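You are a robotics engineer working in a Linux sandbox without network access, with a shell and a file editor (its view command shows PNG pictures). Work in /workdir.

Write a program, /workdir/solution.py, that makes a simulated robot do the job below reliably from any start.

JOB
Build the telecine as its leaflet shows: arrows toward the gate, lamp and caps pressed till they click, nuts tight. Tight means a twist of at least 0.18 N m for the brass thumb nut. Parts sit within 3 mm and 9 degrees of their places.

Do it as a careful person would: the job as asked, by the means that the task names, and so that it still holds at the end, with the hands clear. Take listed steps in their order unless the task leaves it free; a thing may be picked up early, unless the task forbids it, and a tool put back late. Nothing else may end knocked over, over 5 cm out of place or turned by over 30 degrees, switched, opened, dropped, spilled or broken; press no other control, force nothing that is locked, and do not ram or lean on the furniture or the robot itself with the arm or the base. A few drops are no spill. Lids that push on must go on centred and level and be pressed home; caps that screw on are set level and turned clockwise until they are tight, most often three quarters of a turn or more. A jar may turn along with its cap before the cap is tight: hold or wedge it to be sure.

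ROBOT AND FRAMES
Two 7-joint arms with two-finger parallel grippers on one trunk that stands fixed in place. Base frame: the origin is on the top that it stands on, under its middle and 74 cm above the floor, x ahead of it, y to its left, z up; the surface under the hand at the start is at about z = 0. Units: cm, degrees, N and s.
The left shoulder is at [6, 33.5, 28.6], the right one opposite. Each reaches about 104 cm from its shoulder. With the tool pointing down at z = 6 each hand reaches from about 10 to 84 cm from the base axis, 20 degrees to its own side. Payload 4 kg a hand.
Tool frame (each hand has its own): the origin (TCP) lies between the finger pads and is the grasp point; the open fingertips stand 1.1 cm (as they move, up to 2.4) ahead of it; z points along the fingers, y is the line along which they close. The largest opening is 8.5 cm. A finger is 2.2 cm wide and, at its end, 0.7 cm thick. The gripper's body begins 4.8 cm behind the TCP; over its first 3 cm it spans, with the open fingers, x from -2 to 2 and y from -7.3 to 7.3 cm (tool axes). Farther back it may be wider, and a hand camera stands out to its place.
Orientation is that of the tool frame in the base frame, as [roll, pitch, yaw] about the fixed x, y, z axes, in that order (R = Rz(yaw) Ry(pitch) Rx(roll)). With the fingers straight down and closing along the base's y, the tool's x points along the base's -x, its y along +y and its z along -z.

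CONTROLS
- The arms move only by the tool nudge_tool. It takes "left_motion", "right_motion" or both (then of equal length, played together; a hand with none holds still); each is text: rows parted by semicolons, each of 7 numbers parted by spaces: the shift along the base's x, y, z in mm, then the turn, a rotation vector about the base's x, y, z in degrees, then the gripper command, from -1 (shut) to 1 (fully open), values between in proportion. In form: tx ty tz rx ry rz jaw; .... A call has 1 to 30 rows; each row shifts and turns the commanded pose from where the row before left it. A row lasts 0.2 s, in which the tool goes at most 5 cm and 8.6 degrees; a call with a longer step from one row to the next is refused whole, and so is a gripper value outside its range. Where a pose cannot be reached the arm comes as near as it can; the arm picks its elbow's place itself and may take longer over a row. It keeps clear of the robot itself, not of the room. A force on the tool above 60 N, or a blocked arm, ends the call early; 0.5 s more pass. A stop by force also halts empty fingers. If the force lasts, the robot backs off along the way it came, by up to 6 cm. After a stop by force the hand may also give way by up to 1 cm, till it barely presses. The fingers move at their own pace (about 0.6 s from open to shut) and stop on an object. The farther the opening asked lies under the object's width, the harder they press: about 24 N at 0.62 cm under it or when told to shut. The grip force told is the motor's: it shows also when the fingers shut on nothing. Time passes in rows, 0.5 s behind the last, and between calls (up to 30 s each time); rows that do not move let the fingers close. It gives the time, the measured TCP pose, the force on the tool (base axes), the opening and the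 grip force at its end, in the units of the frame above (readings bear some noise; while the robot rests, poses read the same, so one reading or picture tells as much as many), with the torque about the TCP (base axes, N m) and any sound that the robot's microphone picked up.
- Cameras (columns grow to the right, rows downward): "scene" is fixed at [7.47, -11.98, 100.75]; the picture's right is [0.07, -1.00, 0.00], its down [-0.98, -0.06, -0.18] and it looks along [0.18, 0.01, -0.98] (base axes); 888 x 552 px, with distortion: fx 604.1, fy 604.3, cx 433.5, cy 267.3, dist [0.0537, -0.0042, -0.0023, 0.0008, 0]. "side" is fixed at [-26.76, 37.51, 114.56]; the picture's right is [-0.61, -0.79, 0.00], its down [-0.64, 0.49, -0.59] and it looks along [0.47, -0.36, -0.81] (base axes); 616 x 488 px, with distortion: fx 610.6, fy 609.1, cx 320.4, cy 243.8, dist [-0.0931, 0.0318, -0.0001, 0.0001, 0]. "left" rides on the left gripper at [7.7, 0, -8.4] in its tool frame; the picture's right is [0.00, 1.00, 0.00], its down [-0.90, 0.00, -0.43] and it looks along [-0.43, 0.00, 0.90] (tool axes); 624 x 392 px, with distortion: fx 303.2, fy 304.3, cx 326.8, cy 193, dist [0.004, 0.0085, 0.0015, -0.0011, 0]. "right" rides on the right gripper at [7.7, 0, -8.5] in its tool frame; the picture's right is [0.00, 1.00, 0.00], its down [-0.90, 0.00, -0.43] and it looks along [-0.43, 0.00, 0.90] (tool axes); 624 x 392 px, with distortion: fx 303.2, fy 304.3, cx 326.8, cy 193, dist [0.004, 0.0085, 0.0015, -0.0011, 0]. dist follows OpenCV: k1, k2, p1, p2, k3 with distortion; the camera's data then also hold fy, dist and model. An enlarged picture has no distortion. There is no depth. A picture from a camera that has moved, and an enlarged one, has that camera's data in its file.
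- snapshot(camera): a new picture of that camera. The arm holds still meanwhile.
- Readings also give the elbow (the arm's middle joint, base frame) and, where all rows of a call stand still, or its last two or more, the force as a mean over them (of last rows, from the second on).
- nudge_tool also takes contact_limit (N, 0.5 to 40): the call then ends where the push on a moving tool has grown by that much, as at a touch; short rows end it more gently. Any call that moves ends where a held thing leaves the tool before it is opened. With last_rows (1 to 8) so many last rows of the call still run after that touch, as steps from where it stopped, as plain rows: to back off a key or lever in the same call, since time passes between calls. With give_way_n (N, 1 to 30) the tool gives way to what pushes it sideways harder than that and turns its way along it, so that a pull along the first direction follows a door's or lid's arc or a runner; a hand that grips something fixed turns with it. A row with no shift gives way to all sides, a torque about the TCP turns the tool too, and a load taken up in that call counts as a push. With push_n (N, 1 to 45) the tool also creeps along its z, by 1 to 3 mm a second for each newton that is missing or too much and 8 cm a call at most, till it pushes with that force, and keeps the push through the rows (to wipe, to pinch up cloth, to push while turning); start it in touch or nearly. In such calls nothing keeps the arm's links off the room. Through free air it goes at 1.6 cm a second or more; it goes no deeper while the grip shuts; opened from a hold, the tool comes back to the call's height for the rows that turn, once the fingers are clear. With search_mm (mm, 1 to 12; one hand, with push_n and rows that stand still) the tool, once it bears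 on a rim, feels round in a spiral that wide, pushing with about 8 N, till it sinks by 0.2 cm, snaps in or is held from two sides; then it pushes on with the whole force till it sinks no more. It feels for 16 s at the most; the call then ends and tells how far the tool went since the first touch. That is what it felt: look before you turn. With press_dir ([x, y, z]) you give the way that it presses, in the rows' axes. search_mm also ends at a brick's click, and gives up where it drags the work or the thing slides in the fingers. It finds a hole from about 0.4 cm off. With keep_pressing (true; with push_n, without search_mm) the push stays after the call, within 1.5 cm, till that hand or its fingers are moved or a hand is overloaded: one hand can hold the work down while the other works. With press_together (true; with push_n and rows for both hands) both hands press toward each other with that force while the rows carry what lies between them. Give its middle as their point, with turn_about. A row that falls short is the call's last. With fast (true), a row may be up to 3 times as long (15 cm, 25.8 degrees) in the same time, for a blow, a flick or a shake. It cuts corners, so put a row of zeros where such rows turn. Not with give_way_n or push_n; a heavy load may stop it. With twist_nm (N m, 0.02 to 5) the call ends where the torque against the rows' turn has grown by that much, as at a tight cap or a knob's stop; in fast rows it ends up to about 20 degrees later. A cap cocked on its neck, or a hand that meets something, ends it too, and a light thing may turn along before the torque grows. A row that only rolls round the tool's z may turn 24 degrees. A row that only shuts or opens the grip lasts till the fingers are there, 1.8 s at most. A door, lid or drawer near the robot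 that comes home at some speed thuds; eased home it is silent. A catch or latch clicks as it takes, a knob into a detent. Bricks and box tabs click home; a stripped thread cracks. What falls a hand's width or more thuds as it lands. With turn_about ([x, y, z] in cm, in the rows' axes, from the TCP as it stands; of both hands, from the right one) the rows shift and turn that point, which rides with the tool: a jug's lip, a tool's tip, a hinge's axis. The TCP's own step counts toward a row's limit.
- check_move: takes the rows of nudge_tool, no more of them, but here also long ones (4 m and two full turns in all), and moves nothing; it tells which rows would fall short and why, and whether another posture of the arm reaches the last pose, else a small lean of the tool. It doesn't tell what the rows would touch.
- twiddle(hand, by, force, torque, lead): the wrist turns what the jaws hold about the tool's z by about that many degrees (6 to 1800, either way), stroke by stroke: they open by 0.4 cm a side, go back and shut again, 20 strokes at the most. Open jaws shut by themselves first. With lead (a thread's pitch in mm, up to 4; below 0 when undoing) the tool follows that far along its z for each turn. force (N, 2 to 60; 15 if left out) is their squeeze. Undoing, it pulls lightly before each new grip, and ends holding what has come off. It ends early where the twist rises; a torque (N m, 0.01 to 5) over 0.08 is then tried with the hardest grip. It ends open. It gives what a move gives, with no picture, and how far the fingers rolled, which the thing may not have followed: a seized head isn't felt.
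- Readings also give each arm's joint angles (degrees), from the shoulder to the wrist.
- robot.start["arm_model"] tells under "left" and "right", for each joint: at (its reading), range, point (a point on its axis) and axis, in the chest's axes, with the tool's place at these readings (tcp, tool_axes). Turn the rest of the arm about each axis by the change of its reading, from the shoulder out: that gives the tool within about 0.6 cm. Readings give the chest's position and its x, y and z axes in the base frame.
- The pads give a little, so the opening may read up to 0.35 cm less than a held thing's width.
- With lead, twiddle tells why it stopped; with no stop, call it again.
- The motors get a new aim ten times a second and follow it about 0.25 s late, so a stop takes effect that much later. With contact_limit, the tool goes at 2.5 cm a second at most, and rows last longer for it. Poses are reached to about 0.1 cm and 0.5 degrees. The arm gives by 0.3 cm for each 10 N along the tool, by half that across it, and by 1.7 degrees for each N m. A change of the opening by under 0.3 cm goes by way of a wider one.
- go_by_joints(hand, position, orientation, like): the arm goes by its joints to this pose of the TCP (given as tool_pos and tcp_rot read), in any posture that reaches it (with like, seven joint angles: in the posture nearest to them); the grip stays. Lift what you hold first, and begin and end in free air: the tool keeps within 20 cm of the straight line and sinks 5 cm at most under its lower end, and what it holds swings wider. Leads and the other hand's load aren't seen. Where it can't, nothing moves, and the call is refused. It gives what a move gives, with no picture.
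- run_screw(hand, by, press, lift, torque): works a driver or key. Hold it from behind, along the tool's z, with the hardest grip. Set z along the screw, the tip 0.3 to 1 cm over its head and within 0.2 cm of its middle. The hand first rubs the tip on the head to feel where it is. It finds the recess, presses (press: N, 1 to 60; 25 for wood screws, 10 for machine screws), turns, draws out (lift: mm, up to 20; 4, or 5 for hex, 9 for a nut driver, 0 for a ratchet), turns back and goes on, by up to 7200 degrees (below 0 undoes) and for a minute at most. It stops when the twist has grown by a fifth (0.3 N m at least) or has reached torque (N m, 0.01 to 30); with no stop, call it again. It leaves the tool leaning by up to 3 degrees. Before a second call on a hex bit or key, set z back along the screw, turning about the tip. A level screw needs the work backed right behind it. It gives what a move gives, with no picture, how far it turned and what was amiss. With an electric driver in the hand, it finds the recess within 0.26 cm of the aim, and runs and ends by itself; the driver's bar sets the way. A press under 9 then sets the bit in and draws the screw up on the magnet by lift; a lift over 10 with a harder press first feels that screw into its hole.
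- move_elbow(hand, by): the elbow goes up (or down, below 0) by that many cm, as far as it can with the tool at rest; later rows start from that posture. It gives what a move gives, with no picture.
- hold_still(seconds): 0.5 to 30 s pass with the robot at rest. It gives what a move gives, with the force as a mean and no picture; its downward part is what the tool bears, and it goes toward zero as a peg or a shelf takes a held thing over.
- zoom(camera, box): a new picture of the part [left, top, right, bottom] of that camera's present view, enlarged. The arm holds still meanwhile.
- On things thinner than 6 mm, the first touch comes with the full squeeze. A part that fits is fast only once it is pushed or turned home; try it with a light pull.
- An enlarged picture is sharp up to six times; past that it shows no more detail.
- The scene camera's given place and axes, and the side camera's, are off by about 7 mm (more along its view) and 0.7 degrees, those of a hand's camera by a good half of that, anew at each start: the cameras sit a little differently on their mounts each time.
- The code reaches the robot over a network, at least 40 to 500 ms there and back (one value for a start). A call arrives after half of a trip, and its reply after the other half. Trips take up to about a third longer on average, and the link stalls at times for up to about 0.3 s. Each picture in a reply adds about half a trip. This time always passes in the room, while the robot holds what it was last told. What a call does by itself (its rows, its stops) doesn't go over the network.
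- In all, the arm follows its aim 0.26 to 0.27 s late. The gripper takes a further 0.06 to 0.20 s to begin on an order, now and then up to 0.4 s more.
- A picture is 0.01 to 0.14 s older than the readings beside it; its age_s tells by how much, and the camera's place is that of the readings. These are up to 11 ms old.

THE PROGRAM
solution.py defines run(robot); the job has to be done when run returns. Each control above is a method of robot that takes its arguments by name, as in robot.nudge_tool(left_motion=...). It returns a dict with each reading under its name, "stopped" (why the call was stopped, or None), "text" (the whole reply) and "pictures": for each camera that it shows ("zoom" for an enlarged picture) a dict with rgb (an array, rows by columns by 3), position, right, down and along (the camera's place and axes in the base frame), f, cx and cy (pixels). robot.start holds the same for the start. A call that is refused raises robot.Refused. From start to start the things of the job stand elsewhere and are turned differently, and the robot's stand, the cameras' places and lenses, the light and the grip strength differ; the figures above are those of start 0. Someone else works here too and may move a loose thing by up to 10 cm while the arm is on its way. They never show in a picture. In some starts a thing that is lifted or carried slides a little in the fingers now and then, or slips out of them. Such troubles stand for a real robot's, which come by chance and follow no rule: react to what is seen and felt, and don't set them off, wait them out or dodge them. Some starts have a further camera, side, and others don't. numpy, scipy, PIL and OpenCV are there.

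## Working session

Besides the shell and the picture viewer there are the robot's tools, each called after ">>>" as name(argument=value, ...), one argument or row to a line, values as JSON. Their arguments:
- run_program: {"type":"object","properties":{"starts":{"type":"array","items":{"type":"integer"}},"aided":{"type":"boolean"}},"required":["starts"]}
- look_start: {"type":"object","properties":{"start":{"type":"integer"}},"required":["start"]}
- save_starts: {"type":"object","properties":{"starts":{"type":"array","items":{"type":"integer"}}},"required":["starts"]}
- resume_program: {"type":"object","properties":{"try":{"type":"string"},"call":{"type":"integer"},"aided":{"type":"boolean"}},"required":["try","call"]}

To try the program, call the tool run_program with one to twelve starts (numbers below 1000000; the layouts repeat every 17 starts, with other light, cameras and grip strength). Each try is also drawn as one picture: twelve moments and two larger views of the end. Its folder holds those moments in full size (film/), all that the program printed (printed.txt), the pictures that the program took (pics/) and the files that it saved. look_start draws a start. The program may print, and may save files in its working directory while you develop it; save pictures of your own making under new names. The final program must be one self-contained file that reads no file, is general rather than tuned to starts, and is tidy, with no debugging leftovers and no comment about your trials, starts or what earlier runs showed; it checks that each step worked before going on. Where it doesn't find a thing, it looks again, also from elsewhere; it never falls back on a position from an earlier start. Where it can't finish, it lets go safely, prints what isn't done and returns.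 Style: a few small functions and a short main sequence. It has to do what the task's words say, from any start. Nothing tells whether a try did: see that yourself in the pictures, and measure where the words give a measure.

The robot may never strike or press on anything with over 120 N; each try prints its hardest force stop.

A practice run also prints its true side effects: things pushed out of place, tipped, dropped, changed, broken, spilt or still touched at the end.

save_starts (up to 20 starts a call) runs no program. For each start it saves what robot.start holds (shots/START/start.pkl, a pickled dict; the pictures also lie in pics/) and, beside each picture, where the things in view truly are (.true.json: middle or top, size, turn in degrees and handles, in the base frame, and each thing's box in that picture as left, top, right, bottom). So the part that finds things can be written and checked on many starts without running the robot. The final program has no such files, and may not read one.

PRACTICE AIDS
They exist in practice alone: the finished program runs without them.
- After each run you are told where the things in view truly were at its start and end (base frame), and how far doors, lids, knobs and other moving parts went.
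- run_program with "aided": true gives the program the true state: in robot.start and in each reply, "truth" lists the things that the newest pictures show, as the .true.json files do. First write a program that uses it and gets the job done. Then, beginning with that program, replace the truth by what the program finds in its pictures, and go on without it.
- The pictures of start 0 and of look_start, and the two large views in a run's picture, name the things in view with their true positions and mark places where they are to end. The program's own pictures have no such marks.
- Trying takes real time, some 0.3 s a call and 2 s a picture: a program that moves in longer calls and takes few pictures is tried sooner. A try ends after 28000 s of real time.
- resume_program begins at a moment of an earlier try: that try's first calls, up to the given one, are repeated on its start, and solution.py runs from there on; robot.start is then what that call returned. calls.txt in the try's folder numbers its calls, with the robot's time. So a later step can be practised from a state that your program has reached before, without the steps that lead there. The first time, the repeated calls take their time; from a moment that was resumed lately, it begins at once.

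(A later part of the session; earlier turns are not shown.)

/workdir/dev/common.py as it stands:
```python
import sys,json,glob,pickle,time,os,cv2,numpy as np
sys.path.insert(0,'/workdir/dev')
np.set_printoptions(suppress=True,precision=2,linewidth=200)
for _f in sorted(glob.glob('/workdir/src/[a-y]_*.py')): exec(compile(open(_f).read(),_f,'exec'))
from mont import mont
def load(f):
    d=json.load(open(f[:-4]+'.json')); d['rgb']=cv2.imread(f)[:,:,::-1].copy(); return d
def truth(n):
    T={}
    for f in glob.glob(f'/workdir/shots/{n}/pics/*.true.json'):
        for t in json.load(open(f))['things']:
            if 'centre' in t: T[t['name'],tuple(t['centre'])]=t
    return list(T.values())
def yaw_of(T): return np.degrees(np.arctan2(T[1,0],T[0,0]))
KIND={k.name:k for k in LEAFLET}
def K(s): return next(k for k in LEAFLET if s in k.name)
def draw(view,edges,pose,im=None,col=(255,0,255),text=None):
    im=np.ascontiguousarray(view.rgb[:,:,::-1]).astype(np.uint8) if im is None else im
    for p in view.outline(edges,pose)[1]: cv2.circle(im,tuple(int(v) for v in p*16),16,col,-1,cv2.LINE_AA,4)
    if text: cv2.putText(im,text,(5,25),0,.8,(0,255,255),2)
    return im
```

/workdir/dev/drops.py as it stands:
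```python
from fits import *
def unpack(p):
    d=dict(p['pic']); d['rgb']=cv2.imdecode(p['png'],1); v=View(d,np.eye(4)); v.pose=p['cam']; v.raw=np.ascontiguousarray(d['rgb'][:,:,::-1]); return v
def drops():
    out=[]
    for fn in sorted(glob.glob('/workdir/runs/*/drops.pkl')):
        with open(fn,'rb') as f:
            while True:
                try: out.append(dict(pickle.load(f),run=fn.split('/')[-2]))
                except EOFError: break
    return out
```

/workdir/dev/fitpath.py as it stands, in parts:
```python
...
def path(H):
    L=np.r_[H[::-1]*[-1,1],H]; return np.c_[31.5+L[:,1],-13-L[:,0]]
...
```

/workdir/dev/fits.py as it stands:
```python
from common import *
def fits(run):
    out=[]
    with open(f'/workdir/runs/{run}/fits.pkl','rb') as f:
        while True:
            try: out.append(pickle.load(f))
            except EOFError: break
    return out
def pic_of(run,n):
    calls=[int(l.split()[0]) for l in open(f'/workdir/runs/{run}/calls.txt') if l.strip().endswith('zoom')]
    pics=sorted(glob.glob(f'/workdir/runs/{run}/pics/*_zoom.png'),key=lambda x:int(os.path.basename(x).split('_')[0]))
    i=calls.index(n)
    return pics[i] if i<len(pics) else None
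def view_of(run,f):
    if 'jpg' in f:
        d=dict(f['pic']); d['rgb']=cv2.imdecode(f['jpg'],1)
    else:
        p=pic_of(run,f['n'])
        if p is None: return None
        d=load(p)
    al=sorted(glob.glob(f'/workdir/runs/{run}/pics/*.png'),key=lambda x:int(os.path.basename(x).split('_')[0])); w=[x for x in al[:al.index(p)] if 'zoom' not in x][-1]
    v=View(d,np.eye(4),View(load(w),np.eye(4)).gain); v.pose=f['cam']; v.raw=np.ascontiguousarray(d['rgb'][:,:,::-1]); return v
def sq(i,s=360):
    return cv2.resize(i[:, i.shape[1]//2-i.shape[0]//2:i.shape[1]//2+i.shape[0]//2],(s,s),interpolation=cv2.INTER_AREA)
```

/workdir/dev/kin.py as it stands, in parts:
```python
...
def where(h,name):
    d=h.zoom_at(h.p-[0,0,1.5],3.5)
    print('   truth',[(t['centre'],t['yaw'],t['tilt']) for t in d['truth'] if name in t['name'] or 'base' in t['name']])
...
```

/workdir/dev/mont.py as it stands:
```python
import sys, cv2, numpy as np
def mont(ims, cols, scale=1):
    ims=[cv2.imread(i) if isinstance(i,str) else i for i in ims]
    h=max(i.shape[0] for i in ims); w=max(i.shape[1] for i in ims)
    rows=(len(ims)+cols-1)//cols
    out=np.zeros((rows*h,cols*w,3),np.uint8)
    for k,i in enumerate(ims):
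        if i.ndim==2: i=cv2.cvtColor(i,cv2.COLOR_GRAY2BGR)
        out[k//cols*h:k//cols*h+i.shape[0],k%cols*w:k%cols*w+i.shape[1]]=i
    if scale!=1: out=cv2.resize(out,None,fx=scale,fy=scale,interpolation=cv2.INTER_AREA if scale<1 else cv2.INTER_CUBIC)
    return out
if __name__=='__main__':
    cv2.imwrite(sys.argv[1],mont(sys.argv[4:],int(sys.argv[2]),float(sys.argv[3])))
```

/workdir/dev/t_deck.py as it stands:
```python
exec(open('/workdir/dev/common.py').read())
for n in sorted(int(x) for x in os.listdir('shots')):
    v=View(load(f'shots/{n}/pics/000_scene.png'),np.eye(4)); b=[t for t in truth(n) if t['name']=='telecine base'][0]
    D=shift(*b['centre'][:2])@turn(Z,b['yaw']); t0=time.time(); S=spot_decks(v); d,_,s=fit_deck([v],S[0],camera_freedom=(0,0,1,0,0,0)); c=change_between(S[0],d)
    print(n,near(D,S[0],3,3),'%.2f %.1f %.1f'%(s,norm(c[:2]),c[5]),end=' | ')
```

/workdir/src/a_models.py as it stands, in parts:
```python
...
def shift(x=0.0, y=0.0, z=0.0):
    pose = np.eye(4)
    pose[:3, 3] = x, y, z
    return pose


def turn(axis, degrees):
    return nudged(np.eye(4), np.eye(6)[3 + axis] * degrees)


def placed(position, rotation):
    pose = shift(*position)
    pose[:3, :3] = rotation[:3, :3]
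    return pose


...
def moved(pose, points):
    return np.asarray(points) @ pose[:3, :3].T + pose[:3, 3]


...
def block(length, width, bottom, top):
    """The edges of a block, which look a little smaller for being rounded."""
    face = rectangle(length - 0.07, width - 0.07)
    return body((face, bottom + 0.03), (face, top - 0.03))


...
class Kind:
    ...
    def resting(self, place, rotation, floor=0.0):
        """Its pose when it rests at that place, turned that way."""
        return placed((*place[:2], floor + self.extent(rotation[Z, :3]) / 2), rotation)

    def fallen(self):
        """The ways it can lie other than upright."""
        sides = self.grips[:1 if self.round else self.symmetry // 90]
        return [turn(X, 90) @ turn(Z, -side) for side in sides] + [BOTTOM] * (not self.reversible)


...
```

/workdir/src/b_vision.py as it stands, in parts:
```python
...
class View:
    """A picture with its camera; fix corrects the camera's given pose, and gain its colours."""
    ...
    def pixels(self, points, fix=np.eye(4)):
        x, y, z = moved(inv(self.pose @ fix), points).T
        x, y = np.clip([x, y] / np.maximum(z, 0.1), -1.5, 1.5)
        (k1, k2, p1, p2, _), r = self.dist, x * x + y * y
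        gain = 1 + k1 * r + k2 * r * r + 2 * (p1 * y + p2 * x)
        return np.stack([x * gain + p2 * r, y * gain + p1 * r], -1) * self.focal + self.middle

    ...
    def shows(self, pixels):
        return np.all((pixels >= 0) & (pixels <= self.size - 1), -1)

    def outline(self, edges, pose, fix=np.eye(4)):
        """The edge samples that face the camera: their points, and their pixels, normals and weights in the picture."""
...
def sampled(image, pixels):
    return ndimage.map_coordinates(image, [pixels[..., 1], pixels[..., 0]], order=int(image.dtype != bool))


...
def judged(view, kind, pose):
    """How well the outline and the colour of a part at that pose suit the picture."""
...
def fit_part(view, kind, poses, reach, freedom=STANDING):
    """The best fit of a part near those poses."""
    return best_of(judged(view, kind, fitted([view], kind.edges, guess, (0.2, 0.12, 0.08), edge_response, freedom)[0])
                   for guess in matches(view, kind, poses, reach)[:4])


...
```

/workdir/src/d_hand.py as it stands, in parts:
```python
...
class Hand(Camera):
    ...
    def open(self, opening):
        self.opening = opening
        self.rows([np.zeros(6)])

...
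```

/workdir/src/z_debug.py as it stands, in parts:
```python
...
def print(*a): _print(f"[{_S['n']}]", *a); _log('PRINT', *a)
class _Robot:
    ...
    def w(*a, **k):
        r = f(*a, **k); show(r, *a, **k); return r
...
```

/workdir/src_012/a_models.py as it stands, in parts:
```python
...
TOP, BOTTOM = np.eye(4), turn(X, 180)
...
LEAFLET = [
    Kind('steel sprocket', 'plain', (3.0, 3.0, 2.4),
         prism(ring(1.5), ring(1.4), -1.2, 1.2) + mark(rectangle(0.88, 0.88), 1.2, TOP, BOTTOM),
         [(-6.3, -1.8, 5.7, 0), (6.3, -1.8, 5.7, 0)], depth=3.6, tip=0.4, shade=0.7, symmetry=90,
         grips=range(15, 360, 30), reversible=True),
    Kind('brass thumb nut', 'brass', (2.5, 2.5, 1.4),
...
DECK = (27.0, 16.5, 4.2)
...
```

```bash
cd /workdir && cat dev/t_things.py dev/t_slide.py dev/x_drop.py dev/t_plan.py; nproc; free -g
```

```text
exec(open('/workdir/dev/common.py').read())
import collections
ST=collections.defaultdict(list); ims=[]
for n in sorted(int(x) for x in os.listdir('shots')):
    pic=load(f'shots/{n}/pics/000_scene.png'); v=View(pic,np.eye(4)); T=truth(n%17)+truth(n); b=[t for t in T if t['name']=='telecine base'][-1]
    T=list({(t['name'],round(t['centre'][0]/2),round(t['centre'][1]/2)):t for t in T}.values())
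    d,s=spot_decks(v)[0]
    tb=Table(); tb.deck=shift(*b['centre'][:2])@turn(Z,b['yaw'])
    fix=inv(v.pose)@shift(*(tb.deck-d)[:3,3])@v.pose
    fix=fix@fit_deck([View(pic,fix)],tb.deck,freedom=FIXED,camera_freedom=(.7,)*6)[1]
    v=View(pic,fix); t0=time.time(); tb.take_in(v); dt=time.time()-t0
    miss=[];used=set();err=[]
    for t in T:
        c=[x for x in tb.things if norm(x.at[:2]-t['centre'][:2])<2 and (t['name'] not in KIND or x.colour==KIND[t['name']].colour)]
        if c: used.add(c[0]); ST[t['name']].append([c[0].width,c[0].length,c[0].shade,c[0].bare,norm(c[0].at[:2]-t['centre'][:2])])
        elif t['name'] in KIND: miss.append((t['name'],t['centre'][:2]))
    print(n,round(dt,1),len(tb.things),'MISS',miss,'EXTRA',[(x.colour,*np.r_[x.at[:2],x.width,x.length,x.shade,x.bare].round(1).tolist()) for x in tb.things if x not in used and x.length<5.5])
    if n in(2,9,12,13,14,20):
        table,masks,_=colour_masks(v); im=np.ascontiguousarray(v.rgb[:,:,::-1]).astype(np.uint8); im[table]=im[table]*[.5,1.2,.5]; im[tb.deck_mask(v)]//=2
        for x in tb.things: cv2.circle(im,tuple(int(a) for a in v.pixels(x.at)),18,(255,0,255),1)
        ims.append(im)
cv2.imwrite('view/a.png',mont(ims,3,.7))
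for k,v in ST.items(): print(k,len(v),*np.percentile(v,[0,10,50,90,100],axis=0).T)
from fits import *
import collections
E=collections.defaultdict(list)
for d in sorted(glob.glob(f'/workdir/runs/{sys.argv[1]}_*')):
    r=os.path.basename(d)
    for f in fits(r):
        T=[t for t in (f.get('truth') or []) if t['name']==f['kind'] and 'centre' in t]
        if not T or f['who']=='identify': continue
        t=min(T,key=lambda t:norm(t['centre']-f['poses'][0][:3,3])); c=np.array(t['centre'])
        A=f['k'].get('axes',np.eye(3)); e0=(c-f['poses'][0][:3,3])@A; e1=(f['pose'][:3,3]-c)@A; ch=change_between(f['poses'][0],f['pose'])
        E[f['who'],f['kind']].append(np.r_[e0,e1,ch[3:]@A,f['share']])
        if norm(e0)>.22 or norm(e1)>.22 or norm(ch[3:])>5 and f['who']=='check_grip': print(r,f['n'],f['who'],f['kind'],'true-pred',e0,'fit-true',e1,ch[3:]@A,round(f['share'],2))
print(t)
for k in sorted(E): print(k[0][:5],k[1][:8],len(E[k]),'mean',np.median(E[k],0)[3:],'minshare %.2f'%np.min(E[k],0)[-1])

def _pack(v):
    return dict(png=cv2.imencode('.png', v.raw['rgb'])[1], pic={k: x for k, x in v.raw.items() if k != 'rgb'}, cam=v.pose)
_vi = View.__init__
def _vinit(s, picture, fix): _vi(s, picture, fix); s.raw = picture
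View.__init__ = _vinit
def _deck_views(cell, hand, T):
    table, views = cell.table, []
    toward = np.degrees(np.arctan2(*(table.deck[:2, 3] - hand.shoulder[:2])[::-1]))
    planner = cell.planner(hand)
    for along, yaw in ((-7, -90), (7, -45), (-7, 0), (7, 45), (0, 90)):
        poses = [shift(*moved(table.deck, (along, 0, 20))) @ tool(toward + yaw + more, tilt) for tilt in (0, 30, -30) for more in (0, 20, -20)]
        for pose in islice((pose for pose in poses if planner.cost(pose, 8.5) < np.inf), 1):
            cell.travel(hand, pose); views.append(hand.snapshot()); T += _S['truth']
    return views
def _run(robot):
    rng = np.random.default_rng(int(abs(robot.start['left_tool_pos'][0]) * 1000))
    cell = Cell(robot); get_ready(cell); table = cell.table; lying = []
    for kind in LEAFLET:
        which = rng.integers(len(kind.seats))
        for i, seat in enumerate(kind.seats):
            try:
                table.things = [t for t in table.things if all(norm(t.at - p) > 3 for p in lying)]
                drop = i == len(kind.seats) - 1 and rng.random() < .85
                part = find_part(cell, kind, seat)
                hand, grip, stop = cell.plan(part, seat)
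                pick_up(cell, hand, part, grip)
                if not drop and stop is None:
                    insert(cell, hand, seat); table.seated.append((kind, seat)); continue
                if rng.random() < .6: at = moved(table.deck, (rng.uniform(-11, 11), rng.uniform(-7, 7), 15))
                else: at = np.r_[next(table.free_places([hand]))[:2], 15]
                _, pose = cell.reach([hand], lambda yaw, tilt: shift(*at) @ tool(yaw, tilt), 5)
                cell.travel(hand, pose)
                cell.scene.snapshot(); before = list(_S['truth']); hand.snapshot(); before += _S['truth']
                d = np.r_[rng.normal(0, 1, 2), 0, rng.normal(0, 2.5, 3)].clip(-4, 4)
                hand.opening = 8.5; hand.rows([d] * 2); hand.aim = hand.pose; hand.part = None
                robot.hold_still(seconds=4)
                T = []; views = _deck_views(cell, hand, T); cell.scene.snapshot(); T += _S['truth']
                C = [t for t in T if t['name'] == kind.name and 'centre' in t and all(norm(np.subtract(t['centre'], u['centre'])) > .8 for u in before if u['name'] == kind.name and 'centre' in u)
                     and all(norm(t['centre'] - table.seat_pose(s)[:3, 3]) > 1 for k, s in table.seated)]
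                if not C: print('lost', kind.name); continue
                t = C[0]; c = np.array(t['centre']); lying.append(c)
                print(kind.name[:7], 'd', round(norm(c[:2] - at[:2])), 'z', c[2], 'tilt', t['tilt'])
                close = []
                try:
                    p = c + np.r_[rng.normal(0, .4, 2), 0]
                    h, pose = cell.reach([hand], lambda yaw, tilt: above(shift(*p) @ tool(yaw, tilt)), 5)
                    for a in (0, 90, -90):
                        q = nudged(pose, np.r_[0, 0, 0, 0, 0, float(a)])
                        if cell.planner(h).cost(q, 5) < np.inf:
                            cell.travel(h, q); v = h.snapshot(); close.append((_pack(v), _pack(h.zoom(v, p, 3.8))))
                except Setback as e: pass
                with open('drops.pkl', 'ab') as f:
                    _pickle.dump(dict(kind=kind.name, truth=t, all=T, deck=table.deck, seated=[(k.name, s) for k, s in table.seated], views=list(map(_pack, views)), close=close), f)
            except Setback as e:
                print(e)
                try: recover(cell)
                except Setback: return
exec(open('/workdir/dev/common.py').read())
class R: pass
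def setup(n):
    r=R(); r.start=pickle.load(open(f'shots/{n}/start.pkl','rb')); c=Cell(r); tb=c.table
    ns=[m for m in (n%17,n%17+17,n%17+34) if os.path.exists(f'shots/{m}')]
    T=[]
    for t in sum((truth(m) for m in ns),[]):
        if not any(u['name']==t['name'] and norm(np.subtract(u['centre'],t['centre']))<1 for u in T): T.append(t)
    b=[t for t in T if t['name']=='telecine base'][-1]; tb.deck=shift(*b['centre'][:2])@turn(Z,b['yaw'])
    if n%17==10: T.append(dict(name='black roller cap',centre=[7.2,-43.8,.8],yaw=0))
    for m in ns:
        pic=load(f'shots/{m}/pics/000_scene.png'); v=View(pic,np.eye(4)); d=spot_decks(v)[0]
        tb.take_in(View(pic,inv(v.pose)@tb.deck@inv(d)@v.pose))
    for t in T:
        if t['name'] in KIND:
            k=KIND[t['name']]; tb.things=[x for x in tb.things if norm(x.at[:2]-t['centre'][:2])>2.5]
            tb.things.append(Thing(k.colour,shift(*t['centre'])@turn(Z,t.get('yaw',0)+{'red':90,'blue':180}.get(k.colour,0)),3,3,kind=k))
            tb.bare|=(norm(GRID[...,:2]-t['centre'][:2],axis=-1)<3.5)
    hull=np.zeros(tb.bare.shape,np.uint8); cv2.fillConvexPoly(hull,cv2.convexHull(np.argwhere(ndimage.binary_opening(tb.bare,iterations=3))[:,::-1].astype(np.int32)),1)
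    D=cdist(GRID[...,:2].reshape(-1,2),[(6,33),(6,-33),(.5,0)]).reshape(*hull.shape,3)-[5,5,6.5]
    tb.bare|=(hull>0)&(D.min(-1)>0)&(GRID[...,0]<42)&(GRID[...,1]<15)
    tb.take_in(View(dict(pic,rgb=pic['rgb']*0),np.eye(4)))
    for h in c.hands: h.joints=h.posture(parked(h)); h.pose=parked(h)
    return c
def tl(T): return round(np.degrees(np.arcsin(T[Z,X])))
if __name__=='__main__':
  for n in map(int,sys.argv[1:]):
    c=setup(n); tb=c.table; out=[]; t0=time.time()
    for k in LEAFLET:
        for seat in k.seats:
            ps=[x for x in tb.things if x.kind is k]
            if not ps: out.append('none'); continue
            p=ps[0]; o=k.name.split()[0][:4]+':'
            for it in range(3):
                try: h,g,goal=c.plan(p,seat)
                except Setback as e: o+='FAIL%s'%p.at[:2]; break
                cost=c.carry(p,c.hands,lambda _:tb.seat_poses(k,seat),1)
                c.working=h; h.calibrated=True; o+='%s%s(%.0f)'%(h.name[0].upper(),tl(p.pose@g) or '',cost[0])
                for G in (p.pose@g,(cost[3] if goal is None else goal)@g):
                    rt=next(c.planner(h).routes(above(G)),None); o+='!' if rt is None else '+'*(len(rt)-1)
                    h.pose=above(G); h.joints=h.posture(h.pose)
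                if goal is None: break
                o+='>%s'%goal[:2,3].round(); p.pose=goal
            tb.things.remove(p); tb.seated.append((k,seat)); out.append(o)
    print(n,'%.0fs'%(time.time()-t0),*out,flush=True)
2
               total        used        free      shared  buff/cache   available
Mem:               3           0           3           0           0           3
Swap:              0           0           0
```

```bash
cd /workdir && cat dev/common.py && python3 dev/t_deck.py
```

```text
import sys,json,glob,pickle,time,os,cv2,numpy as np
sys.path.insert(0,'/workdir/dev')
np.set_printoptions(suppress=True,precision=2,linewidth=200)
for _f in sorted(glob.glob('/workdir/src/[a-y]_*.py')): exec(compile(open(_f).read(),_f,'exec'))
from mont import mont
def load(f):
    d=json.load(open(f[:-4]+'.json')); d['rgb']=cv2.imread(f)[:,:,::-1].copy(); return d
def truth(n):
    T={}
    for f in glob.glob(f'/workdir/shots/{n}/pics/*.true.json'):
        for t in json.load(open(f))['things']:
            if 'centre' in t: T[t['name'],tuple(t['centre'])]=t
    return list(T.values())
def yaw_of(T): return np.degrees(np.arctan2(T[1,0],T[0,0]))
KIND={k.name:k for k in LEAFLET}
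def K(s): return next(k for k in LEAFLET if s in k.name)
def draw(view,edges,pose,im=None,col=(255,0,255),text=None):
    im=np.ascontiguousarray(view.rgb[:,:,::-1]).astype(np.uint8) if im is None else im
    for p in view.outline(edges,pose)[1]: cv2.circle(im,tuple(int(v) for v in p*16),16,col,-1,cv2.LINE_AA,4)
    if text: cv2.putText(im,text,(5,25),0,.8,(0,255,255),2)
    return im
0 True 0.90 0.1 0.2 | 1 True 0.95 0.1 -0.1 | 2 True 0.91 0.2 -0.0 | 3 True 0.86 0.2 0.1 | 4 True 0.70 0.2 0.3 | 5 True 0.97 0.1 0.3 | 6 True 0.94 0.1 0.0 | 7 True 0.09 0.1 1.2 | 8 True 0.89 0.1 -0.3 | 9 True 0.97 0.1 0.1 | 10 True 0.50 0.1 0.1 | 11 True 0.96 0.2 0.0 | 12 True 0.52 0.2 -0.6 | 13 True 0.93 0.2 -0.2 | 14 True 0.51 0.2 0.4 | 15 True 0.96 0.0 -0.1 | 16 True 0.95 0.2 0.3 | 17 True 0.94 0.1 -0.3 | 18 True 0.95 0.1 0.1 | 19 True 0.90 0.2 0.2 | 20 True 0.94 0.2 0.3 | 21 True 0.80 0.2 0.3 | 22 True 0.66 0.1 -0.2 | 23 True 0.91 0.0 0.0 | 24 True 0.85 0.2 0.4 | 25 True 0.92 0.2 0.0 | 26 True 0.97 0.2 0.1 | 28 True 0.92 0.1 -0.1 | 29 True 0.95 0.0 0.1 | 30 True 0.91 0.2 -0.0 | 31 True 0.87 0.1 -0.3 | 32 True 0.83 0.0 -0.0 | 33 True 0.87 0.0 -0.2 | 34 True 0.90 0.1 -0.3 | 35 True 0.67 0.3 -0.1 | 36 True 0.92 0.2 -0.2 | 37 True 0.87 0.2 -0.1 | 
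```

```bash
cd /workdir && sed -i 's/d,s=spot_decks(v)\[0\]/d=spot_decks(v)[0]/' dev/t_things.py && python3 dev/t_things.py | cut -c1-330
```

```text
0 0.2 16 MISS [] EXTRA []
1 0.2 16 MISS [] EXTRA []
2 0.2 14 MISS [] EXTRA []
3 0.2 15 MISS [('blue lamp block', [5.9, -43.5])] EXTRA []
4 0.2 14 MISS [('blue lamp block', [22.0, -49.1])] EXTRA []
5 0.2 15 MISS [] EXTRA []
6 0.2 16 MISS [] EXTRA [('brass', 16.3, -35.4, 3.2, 4.3, 0.8, 0.7)]
7 0.3 17 MISS [] EXTRA [('blue', 40.2, -34.1, 2.4, 3.3, 0.3, 0.8)]
8 0.2 15 MISS [] EXTRA []
9 0.2 16 MISS [] EXTRA []
10 0.2 16 MISS [('steel sprocket', [9.1, -2.3])] EXTRA [('red', 30.5, 78.6, 2.4, 3.8, 0.7, 1.0), ('blue', 24.7, 78.6, 2.5, 3.8, 0.6, 1.0)]
11 0.2 16 MISS [] EXTRA []
12 0.2 15 MISS [('orange cleaning roller', [21.8, -86.2])] EXTRA [('plain', 32.4, -50.4, 1.5, 3.8, 0.2, 1.0)]
13 0.2 16 MISS [] EXTRA []
14 0.2 14 MISS [] EXTRA []
15 0.2 16 MISS [] EXTRA []
16 0.2 16 MISS [] EXTRA []
17 0.2 16 MISS [] EXTRA []
18 0.2 13 MISS [('white guide roller', [51.7, 28.0]), ('red film gate', [41.4, 17.0])] EXTRA []
19 0.2 15 MISS [] EXTRA []
20 0.2 15 MISS [('blue lamp block', [5.9, -43.5])] EXTRA []
21 0.2 15 MISS [('orange cleaning roller', [8.6, -48.3])] EXTRA []
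22 0.2 16 MISS [] EXTRA []
23 0.2 14 MISS [('orange cleaning roller', [15.7, -35.0])] EXTRA []
24 0.2 16 MISS [] EXTRA []
25 0.2 16 MISS [] EXTRA []
26 0.2 16 MISS [] EXTRA []
28 0.2 16 MISS [] EXTRA []
29 0.2 15 MISS [('orange cleaning roller', [21.8, -86.2])] EXTRA []
30 0.2 16 MISS [] EXTRA []
31 0.2 17 MISS [] EXTRA [('brass', 39.1, 83.6, 1.9, 2.9, 0.8, 0.7)]
32 0.2 11 MISS [('steel sprocket', [49.8, 23.3]), ('brass thumb nut', [36.1, 14.2])] EXTRA []
33 0.2 16 MISS [] EXTRA []
34 0.2 15 MISS [] EXTRA []
35 0.2 16 MISS [] EXTRA []
36 0.2 15 MISS [] EXTRA []
37 0.2 16 MISS [] EXTRA []
white guide roller 73 [2.2  2.37 2.56 2.73 2.95] [2.42 2.6  2.9  3.17 3.54] [0.73 0.84 0.98 1.08 1.15] [0.85 0.99 1.   1.   1.  ] [0.01 0.04 0.13 0.23 0.3 ]
orange cleaning roller 69 [1.81 3.89 4.08 4.18 4.32] [3.96 4.14 4.38 4.59 4.76] [0.67 0.72 0.85 0.98 1.06] [0.65 0.94 1.   1.   1.  ] [0.03 0.07 0.14 0.27 1.3 ]
steel sprocket 72 [2.85 3.07 3.23 3.37 3.45] [3.07 3.19 3.39 3.49 3.71] [0.55 0.63 0.8  0.94 1.1 ] [0.96 0.99 1.   1.   1.  ] [0.02 0.07 0.19 0.39 0.57]
red film gate 36 [1.77 1.84 2.15 2.87 3.04] [4.88 4.93 5.08 5.75 6.04] [0.52 0.59 0.7  0.82 0.85] [0.85 0.92 0.98 1.   1.  ] [0.13 0.28 0.42 0.55 0.65]
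green lens block 37 [2.74 2.94 3.04 3.37 3.64] [3.04 3.2  3.71 4.01 4.24] [0.42 0.46 0.53 0.65 0.68] [0.65 0.99 1.   1.   1.  ] [0.02 0.11 0.2  0.34 0.5 ]
black roller cap 73 [1.56 1.64 1.82 1.98 2.1 ] [1.68 1.8  2.03 2.2  2.49] [0.19 0.23 0.28 0.35 0.37] [0.84 1.   1.   1.   1.  ] [0.04 0.17 0.29 0.41 0.64]
brass thumb nut 73 [2.37 2.48 2.63 2.75 2.85] [2.52 2.59 2.7  2.82 2.9 ] [0.46 0.66 0.78 0.94 1.  ] [0.96 1.   1.   1.   1.  ] [0.02 0.08 0.18 0.34 0.56]
blue lamp block 34 [1.58 2.64 2.85 3.53 3.73] [2.58 3.96 4.18 4.57 4.78] [0.32 0.35 0.43 0.53 0.63] [0.65 0.9  0.99 1.   1.  ] [0.04 0.13 0.24 0.39 1.91]
black trackball ring 32 [5.58 5.66 5.89 6.13 6.19] [5.58 6.02 6.3  6.55 6.76] [0.23 0.27 0.29 0.31 0.32] [0.89 1.   1.   1.   1.  ] [0.1  0.24 0.44 0.63 0.71]
white trackball ring 11 [5.52 5.69 5.95 6.04 6.12] [5.9  6.01 6.14 6.31 6.37] [0.88 0.89 0.98 1.02 1.02] [1. 1. 1. 1. 1.] [0.11 0.15 0.19 0.33 0.53]
```

```bash
cd /workdir && for r in 013_start3 013_start9 014_start31 014_start32; do echo == $r; grep -v things runs/$r/log.txt | grep -i -B2 -A2 "left the\|slipped" | sed 's/  */ /g; s/\[-\?1[78][0-9]\.[0-9], /[/; s/q\[[^]]*\]//' | cut -c1-250 | head -36; done
```

```text
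== 013_start3
[32 75] . r pick_up/move [18.91, 1.01, 14.99] [-0.1, 35.2] F [-0.1, 0.6, 0.4] w 0.0 19.8 
[32 75] PRINT Trying again: the right hand cannot set the steel sprocket down as it holds it.
[33 76] . r recover/move [18.92, 1.01, 14.95] [0.0, 35.2] F [0.0, 0.2, 0.2] w 0.0 20.0  stopped in row 1 (right hand): the held thing left the tool; the commanded pose is now the measured one
[34 76] . r recover/move [18.91, 1.0, 15.04] [0.0, 35.2] F [0.5, -0.6, 0.6] w 0.0 20.1 
[36 78] . r swing/swing [20.3, 6.47, 14.97] [0.1, 29.9] F [-0.3, 0.6, 0.3] w 0.0 19.3 
--
[47 91] . r pick_up/open [20.4, 6.36, 2.76] [0.0, 60.5] F [0.1, -0.8, -0.7] w 3.09 35.2 
[48 92] . r pick_up/move [20.4, 6.32, 15.09] [0.1, 60.5] F [-0.3, -0.2, -0.3] w 3.09 34.4 
[49 96] . r swing/swing [37.75, -22.88, 15.01] [0.0, 43.7] F [-0.6, 0.2, -0.6] w 0.01 23.1  stopped (right hand): the held thing left the tool; the commanded pose is now the measured one
[51 96] deck 1 [ 36.11 -16.57 0. ] y88.6 t0.0 0.68 
[51 96] PRINT Trying again: the steel sprocket has slipped out.
[52 96] . r recover/move [37.74, -22.87, 15.0] [0.0, 43.7] F [-0.3, -0.8, 0.2] w 0.01 23.9 
[53 97] . r recover/move [37.74, -22.86, 15.0] [0.0, 43.7] F [-0.4, 0.5, 0.3] w 0.01 23.3 
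== 013_start9
[42 105] . r pick_up/open [22.16, 18.25, 2.75] [0.0, -51.4] F [0.0, -0.1, 0.1] w 3.08 30.2 
[43 107] . r pick_up/move [22.23, 18.15, 15.15] [0.0, -51.4] F [0.2, 0.4, -1.3] w 3.08 30.0 
[44 112] . r swing/swing [16.08, 5.37, 14.99] [0.0, 22.0] F [-0.1, 0.1, 0.5] w 0.0 17.3  stopped (right hand): the held thing left the tool; the commanded pose is now the measured one
[46 112] deck 1 [18.77 -0.58 0. ] y-82.8 t0.0 0.85 
[46 112] PRINT Trying again: the steel sprocket has slipped out.
[47 113] . r recover/move [16.08, 5.36, 14.99] [0.0, 21.9] F [-0.5, -0.8, -0.7] w 0.0 17.4 
[48 113] . r recover/move [16.08, 5.37, 14.99] [0.0, 21.9] F [-0.4, 0.1, -0.3] w 0.0 17.3 
--
[60 127] . r pick_up/move [20.51, 19.15, 2.65] [0.0, -11.4] F [-1.2, -0.1, 0.7] w 4.06 0.1 
[61 128] . r pick_up/open [20.51, 19.17, 2.67] [0.0, -11.4] F [-0.2, -0.5, 0.0] w 3.12 29.4 
[62 130] . r pick_up/move [20.55, 19.11, 14.97] [0.0, -11.5] F [0.6, -0.1, -0.2] w 0.01 19.8  stopped in row 5 (right hand): the held thing left the tool; the commanded pose is now the measured one
[62 130] PRINT Trying again: the right hand cannot set the steel sprocket down as it holds it.
[63 131] . r recover/move [20.54, 19.11, 14.95] [0.0, -11.4] F [-0.2, -0.4, -0.4] w 0.01 19.6 
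--
[365 820] . l pick_up/open [32.57, -2.64, 3.58] [-0.1, -61.6] F [-1.1, -0.8, 0.2] w 3.4 30.1 
[366 822] . l pick_up/move [32.71, -2.66, 15.01] [-0.1, -61.6] F [-0.1, 0.3, -0.5] w 0.0 24.1 
[367 823] . l swing/swing [32.71, -2.67, 14.97] [-0.1, -61.6] F [0.5, 0.0, 1.1] w 0.0 24.8  stopped (left hand): the held thing left the tool; the commanded pose is now the measured one
[367 823] PRINT Trying again: the left arm did not arrive.
[368 824] . l recover/move [32.71, -2.67, 14.98] [-0.1, -61.6] F [-0.1, 1.3, -0.3] w 0.0 24.3 
== 014_start31
[448 761] . l pick_up/open [10.54, -11.36, 2.53] [0.0, -76.0] F [0.0, 0.7, 0.0] w 2.33 38.7 
[449 763] . l pick_up/move [10.59, -11.1, 15.02] [0.0, -76.0] F [0.7, -0.2, 1.1] w 2.33 39.2 
[450 765] . l swing/swing [18.58, -0.52, 15.16] [-0.1, -35.2] F [-0.4, 0.1, 0.3] w 0.0 28.5  heard: thud stopped (left hand): the held thing left the tool; the commanded pose is now the measured one
[450 765] PRINT the left arm did not arrive
[451 766] . l recover/move [18.57, -0.59, 15.17] [-0.1, -35.4] F [-0.1, -0.2, 0.0] w 0.0 29.1 
== 014_start32
[291 509] . l pick_up/open [13.58, -14.92, 2.68] [0.1, -1.7] F [0.0, -0.1, 0.3] w 3.75 41.7 
[292 511] . l pick_up/move [13.57, -14.93, 15.07] [0.0, -1.7] F [0.2, -0.3, 0.2] w 1.42 2.7 heard: thud
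[293 512] . l swing/swing [13.94, -14.91, 15.06] [-0.3, -1.4] F [2.5, 1.0, -0.1] w 0.01 32.3  stopped (left hand): the held thing left the tool; the commanded pose is now the measured one
[293 512] PRINT the left arm did not arrive
[294 513] . l recover/move [13.62, -14.94, 15.11] [0.0, -1.7] F [0.5, -1.3, -0.6] w 0.01 32.0 
```

```bash
cd /workdir/dev && cat > /tmp/a.py <<'E'
from drops import *
D=drops()
d=D[0]; print(d['kind'],d['truth'],d['seated'])
ims=[]
for p in d['views'][:4]:
    v=unpack(p); im=cv2.resize(v.raw,None,fx=2,fy=2,interpolation=cv2.INTER_CUBIC)
    for k in LEAFLET:
        if not k.round:
            s=k.seats[0]; P=d['deck']@shift(*s[:3])@turn(Z,s[3])
            e=np.array(block(k.size[0]+1.0,k.size[1]+1.0,-k.size[2]/2,-k.size[2]/2+k.depth))
            for q in v.outline(e,P)[1]: cv2.circle(im,tuple(int(a) for a in (q+.5)*2),1,(255,0,255),-1)
    c=(v.pixels(moved(d['deck'],[(0,0,4.2)]))[0]*2).astype(int)
    im=cv2.copyMakeBorder(im,300,300,300,300,0)[c[1]+70:c[1]+530,c[0]:c[0]+600]; ims.append(im)
cv2.imwrite('../view/a.png',mont(ims,2,1))
E
python3 /tmp/a.py 2>&1 || PYTHONPATH=. python3 /tmp/a.py
```

```text
Traceback (most recent call last):
  File "/tmp/a.py", line 1, in <module>
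    from drops import *
ModuleNotFoundError: No module named 'drops'Traceback (most recent call last):
  File "/tmp/a.py", line 1, in <module>
    from drops import *
  File "/workdir/dev/drops.py", line 1, in <module>
    from fits import *
  File "/workdir/dev/fits.py", line 1, in <module>
    from common import *
  File "/workdir/dev/common.py", line 1, in <module>
    import sys,json,glob,pickle,time,os,cv2,numpy as np
ModuleNotFoundError: No module named 'cv2'
```

```bash
cd /workdir/dev && cp /tmp/a.py tmp.py && python3 tmp.py
```

```text
steel sprocket {'name': 'steel sprocket', 'centre': [21.3, 6.8, 1.2], 'size': [3.1, 3.1, 2.4], 'yaw': -63.0, 'tilt': 0, 'foot_top_z': [0.0, 2.4]} [('steel sprocket', (-6.3, -1.8, 5.7, 0))]
```

View /workdir/view/a.png

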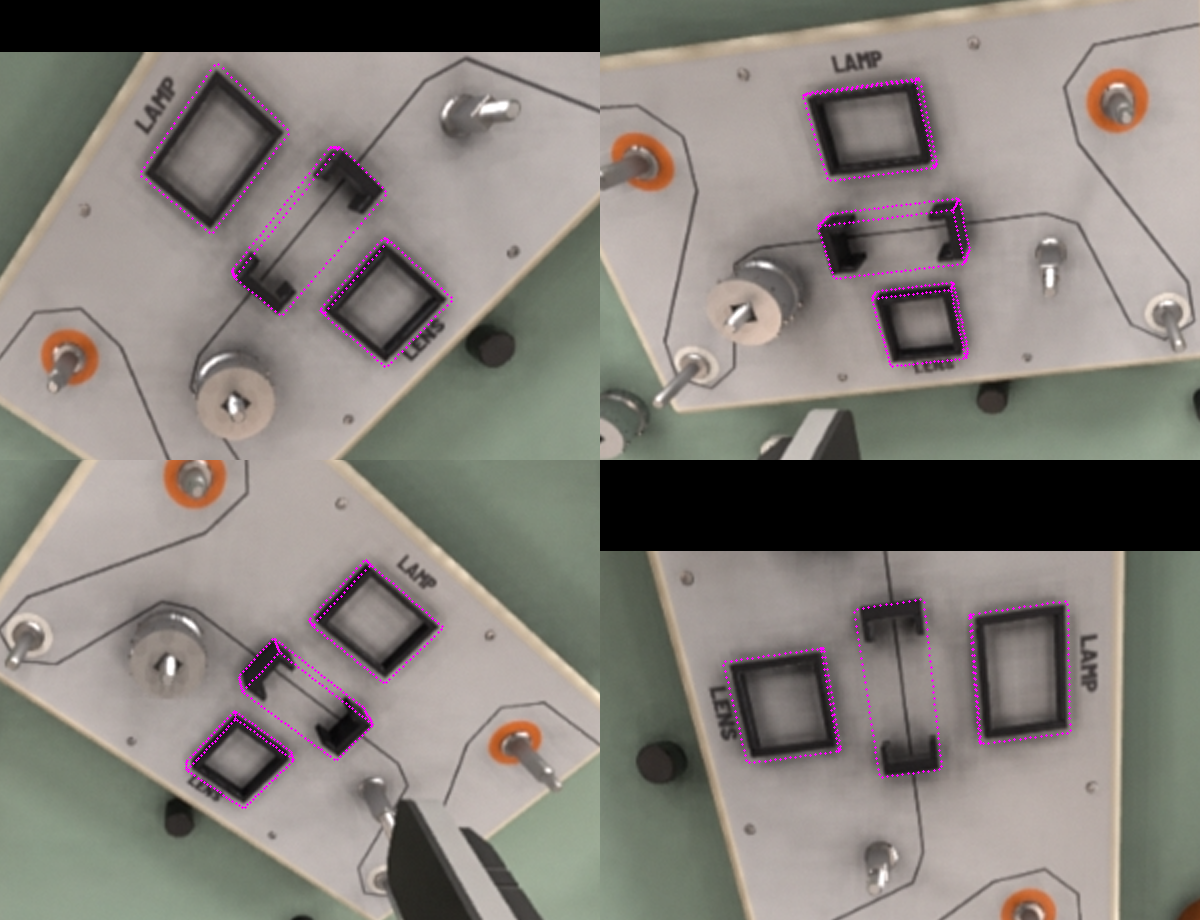

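```bash
cd /workdir/dev && cat > t_ondeck.py <<'E'
from drops import *
from multiprocessing import Pool
D=[d for d in drops()]
def one(i):
    d=D[i]; kind=KIND[d['kind']]; t=d['truth']; t0=time.time()
    views=[unpack(p) for p in d['views']]; deck=d['deck']
    seated=[moved(deck,s[:3]) for _,s in d['seated']]
    tiles=moved(deck,list(product(np.arange(-11,12,5.5),(-5.5,0,5.5),[DECK[Z]])))
    F=[]
    for tile in tiles:
        vs=sorted(views,key=lambda v:norm((v.pixels(tile)-v.size*[.5,.4])/v.size))[:1]
        for v in vs:
            for r in [TOP]+kind.fallen():
                f=fit_part(v,kind,[kind.resting(tile,turn(Z,y)@r,DECK[Z]) for y in np.arange(0,kind.symmetry if abs(r[2,2])>.9 else 360,10)],3.5)
                if f.merit>-np.inf and all(norm(f.pose[:3,3]-s)>1.5 for s in seated):
                    F.append((np.mean([max(judged(w,kind,f.pose).merit,-8) for w in views]),f.merit,f.share,norm(f.pose[:2,3]-t['centre'][:2]),*moved(inv(deck),f.pose[:3,3])[:2]))
    return i,kind.name,t,np.reshape(F,(-1,6)),time.time()-t0
if __name__=='__main__':
    R=Pool(2).map(one,range(len(D)),1); pickle.dump(R,open('/tmp/ondeck.pkl','wb'))
    for i,k,t,F,dt in sorted(R,key=lambda r:r[1]):
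        ok=F[:,3]<1.5
        print(i,k[:7],'z',t['centre'][2],'t',t['tilt'],'right',F[ok][:,:3].max(0) if ok.any() else None,'wrong',F[~ok][:,:3].max(0) if (~ok).any() else None,'%.0fs'%dt)
E
time python3 t_ondeck.py
```

```text
6 black r z 5.0 t 180 right [9.4  0.35 0.58] wrong [-2.73  5.14  0.81] 10s
12 black r z 5.0 t 0 right [6.3  6.61 0.87] wrong [-2.41  8.12  0.96] 10s
18 black r z 0.8 t 0 right None wrong [-1.62  6.4   0.87] 12s
24 black r z 0.8 t 90 right None wrong [-0.29  2.83  0.69] 10s
35 black r z 0.8 t 0 right None wrong [-1.44  3.16  0.79] 9s
40 black r z 0.8 t 180 right None wrong [-0.72  5.09  0.82] 9s
47 black r z 0.8 t 0 right None wrong [-2.35  6.93  0.87] 9s
55 black r z 0.8 t 0 right None wrong [0.06 2.85 0.73] 12s
4 blue la z 1.2 t 90 right None wrong None 50s
10 blue la z 1.6 t 180 right None wrong None 50s
17 blue la z 1.6 t 0 right None wrong None 48s
22 blue la z 1.2 t 90 right None wrong None 46s
33 blue la z 1.6 t 0 right None wrong None 40s
45 blue la z 1.6 t 0 right None wrong [-6.95 -2.74  0.55] 40s
53 blue la z 1.2 t 90 right None wrong [-5.33  5.33  0.65] 53s
1 brass t z 0.7 t 0 right None wrong [-3.83 12.87  0.95] 13s
15 brass t z 4.9 t 0 right [5.64 9.88 0.85] wrong [-3.71 13.44  0.96] 11s
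20 brass t z 0.7 t 0 right None wrong None 10s
27 brass t z 0.7 t 180 right None wrong [-3.78 13.11  0.95] 11s
31 brass t z 0.7 t 0 right None wrong [-3.79 13.04  0.96] 10s
37 brass t z 4.9 t 180 right [15.34 22.09  0.97] wrong [-3.88 12.17  0.95] 11s
42 brass t z 5.7 t 20 right [ 2.71 12.68  0.93] wrong None 10s
50 brass t z 0.7 t 180 right None wrong [-3.82 12.9   0.96] 10s
3 green l z 1.6 t 0 right None wrong None 42s
9 green l z 1.3 t 90 right None wrong None 44s
28 green l z 1.3 t 90 right None wrong [-5.5   4.49  0.7 ] 38s
44 green l z 5.5 t 90 right [ 7.02 10.05  0.83] wrong None 39s
52 green l z 5.8 t 0 right [16.45 24.81  0.9 ] wrong None 50s
5 orange  z 1.8 t 90 right None wrong None 11s
11 orange  z 1.2 t 180 right None wrong None 10s
23 orange  z 1.2 t 0 right None wrong None 9s
29 orange  z 1.2 t 0 right None wrong None 10s
34 orange  z 1.9 t 90 right None wrong None 8s
39 orange  z 1.2 t 0 right None wrong None 9s
46 orange  z 5.4 t 0 right [33.62 31.46  0.96] wrong [-7.17 -3.86  0.55] 10s
54 orange  z 5.4 t 180 right [33.44 34.54  0.98] wrong None 13s
2 red fil z 6.0 t 45 right [-3.25 13.12  0.77] wrong [-4.91  5.73  0.7 ] 27s
16 red fil z 0.7 t 90 right None wrong [-5.6   1.29  0.64] 26s
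21 red fil z 0.7 t 90 right None wrong None 25s
32 red fil z 0.7 t 90 right None wrong None 22s
38 red fil z 2.0 t 180 right None wrong None 23s
43 red fil z 0.7 t 90 right None wrong [-4.45  9.77  0.71] 25s
51 red fil z 2.2 t 90 right None wrong [-3.68 13.6   0.77] 30s
0 steel s z 1.2 t 0 right None wrong [-1.72  5.6   0.75] 11s
8 steel s z 1.6 t 90 right None wrong [-2.8   4.45  0.71] 12s
14 steel s z 5.4 t 180 right [ 8.45 14.16  0.88] wrong [-2.4   5.75  0.72] 11s
19 steel s z 1.2 t 0 right None wrong [-1.41  4.36  0.71] 12s
26 steel s z 5.9 t 21 right [ 1.79 11.71  0.84] wrong [-3.31  5.83  0.74] 9s
36 steel s z 5.8 t 90 right [-4.45 -1.17  0.58] wrong [-1.95  4.09  0.68] 10s
41 steel s z 5.7 t 90 right None wrong [-1.46  3.38  0.7 ] 10s
49 steel s z 1.6 t 90 right None wrong [-2.7   2.92  0.67] 11s
7 white g z 5.4 t 0 right [16.12 16.52  0.95] wrong [-1.5   6.44  0.8 ] 11s
13 white g z 5.3 t 90 right None wrong [0.88 7.03 0.81] 10s
25 white g z 5.3 t 90 right None wrong [0.08 4.7  0.75] 10s
30 white g z 1.2 t 0 right None wrong [-1.77  7.18  0.79] 9s
48 white g z 1.2 t 0 right None wrong [-2.89  5.45  0.73] 9s
real	9m14.663s
user	17m22.829s
sys	0m5.099s
```

```bash
cd /workdir/dev && cat > t_diff.py <<'E'
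from drops import *
D=drops()
from functools import lru_cache
@lru_cache(2)
def refs(run):
    al=sorted(glob.glob(f'/workdir/runs/{run}/pics/*.png'),key=lambda x:int(os.path.basename(x).split('_')[0]))
    return [(p,json.load(open(p[:-4]+'.json'))) for p in al if 'left' in p or 'right' in p]
G=np.stack(np.meshgrid(np.arange(-18,18,.1),np.arange(-13,13,.1),[5.2]),-1)[:,:,0]
def pairs(d):
    for p in d['views']:
        v=unpack(p); v0=View(dict(p['pic'],rgb=v.raw),np.eye(4)); fix=inv(v0.pose)@v.pose
        m=[q for q,j in refs(d['run']) if norm(np.subtract(j['position'],p['pic']['position']))<3 and norm(np.subtract(j['right'],p['pic']['right']))<.1 and norm(np.subtract(j['along'],p['pic']['along']))<.1]
        if m:
            r=View(load(m[0]),fix); 
            if norm(r.pose-v.pose)>1e-3 or abs(r.rgb-v.rgb).mean()>.01: yield r,v
def change(d):
    P=moved(d['deck'],G.reshape(-1,3)); C=[]; off=[]
    for r,v in pairs(d):
        a,b=(np.stack([sampled(np.log(w.rgb[...,c]+40),w.pixels(P)) for c in range(3)],-1).reshape(G.shape) for w in (r,v))
        ok=(r.shows(r.pixels(P))&v.shows(v.pixels(P))).reshape(G.shape[:2])
        c=norm(b-a,axis=-1)*ok; C.append(np.where(ok,c,np.nan)); off.append(norm((r.pose-v.pose)[:3,3]))
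    return np.array(C),off
if __name__=='__main__':
    ims=[]
    for i in (36,41,13,25):
        d=D[i]; C,off=change(d); print(i,np.array(off)); q=(moved(inv(d['deck']),d['truth']['centre'])-G[0,0])[:2]*10
        for c in list(C)[:5]+[np.zeros(G.shape[:2])]*(5-len(C)):
            im=cv2.cvtColor(np.uint8(np.nan_to_num(c*900).clip(0,255)),cv2.COLOR_GRAY2BGR); cv2.circle(im,tuple(int(a) for a in q),25,(255,0,255),1); ims.append(im)
    cv2.imwrite('../view/a.png',mont(ims,5,.9))
E
python3 t_diff.py
```

```text
36 [0.06 0.13 0.11 0.06 0.04]
41 [0.1  0.07 0.13 0.08 0.08]
13 [0.18 0.11 0.1  0.15 0.03]
25 [0.14 0.08 0.12 0.05 0.07]
```

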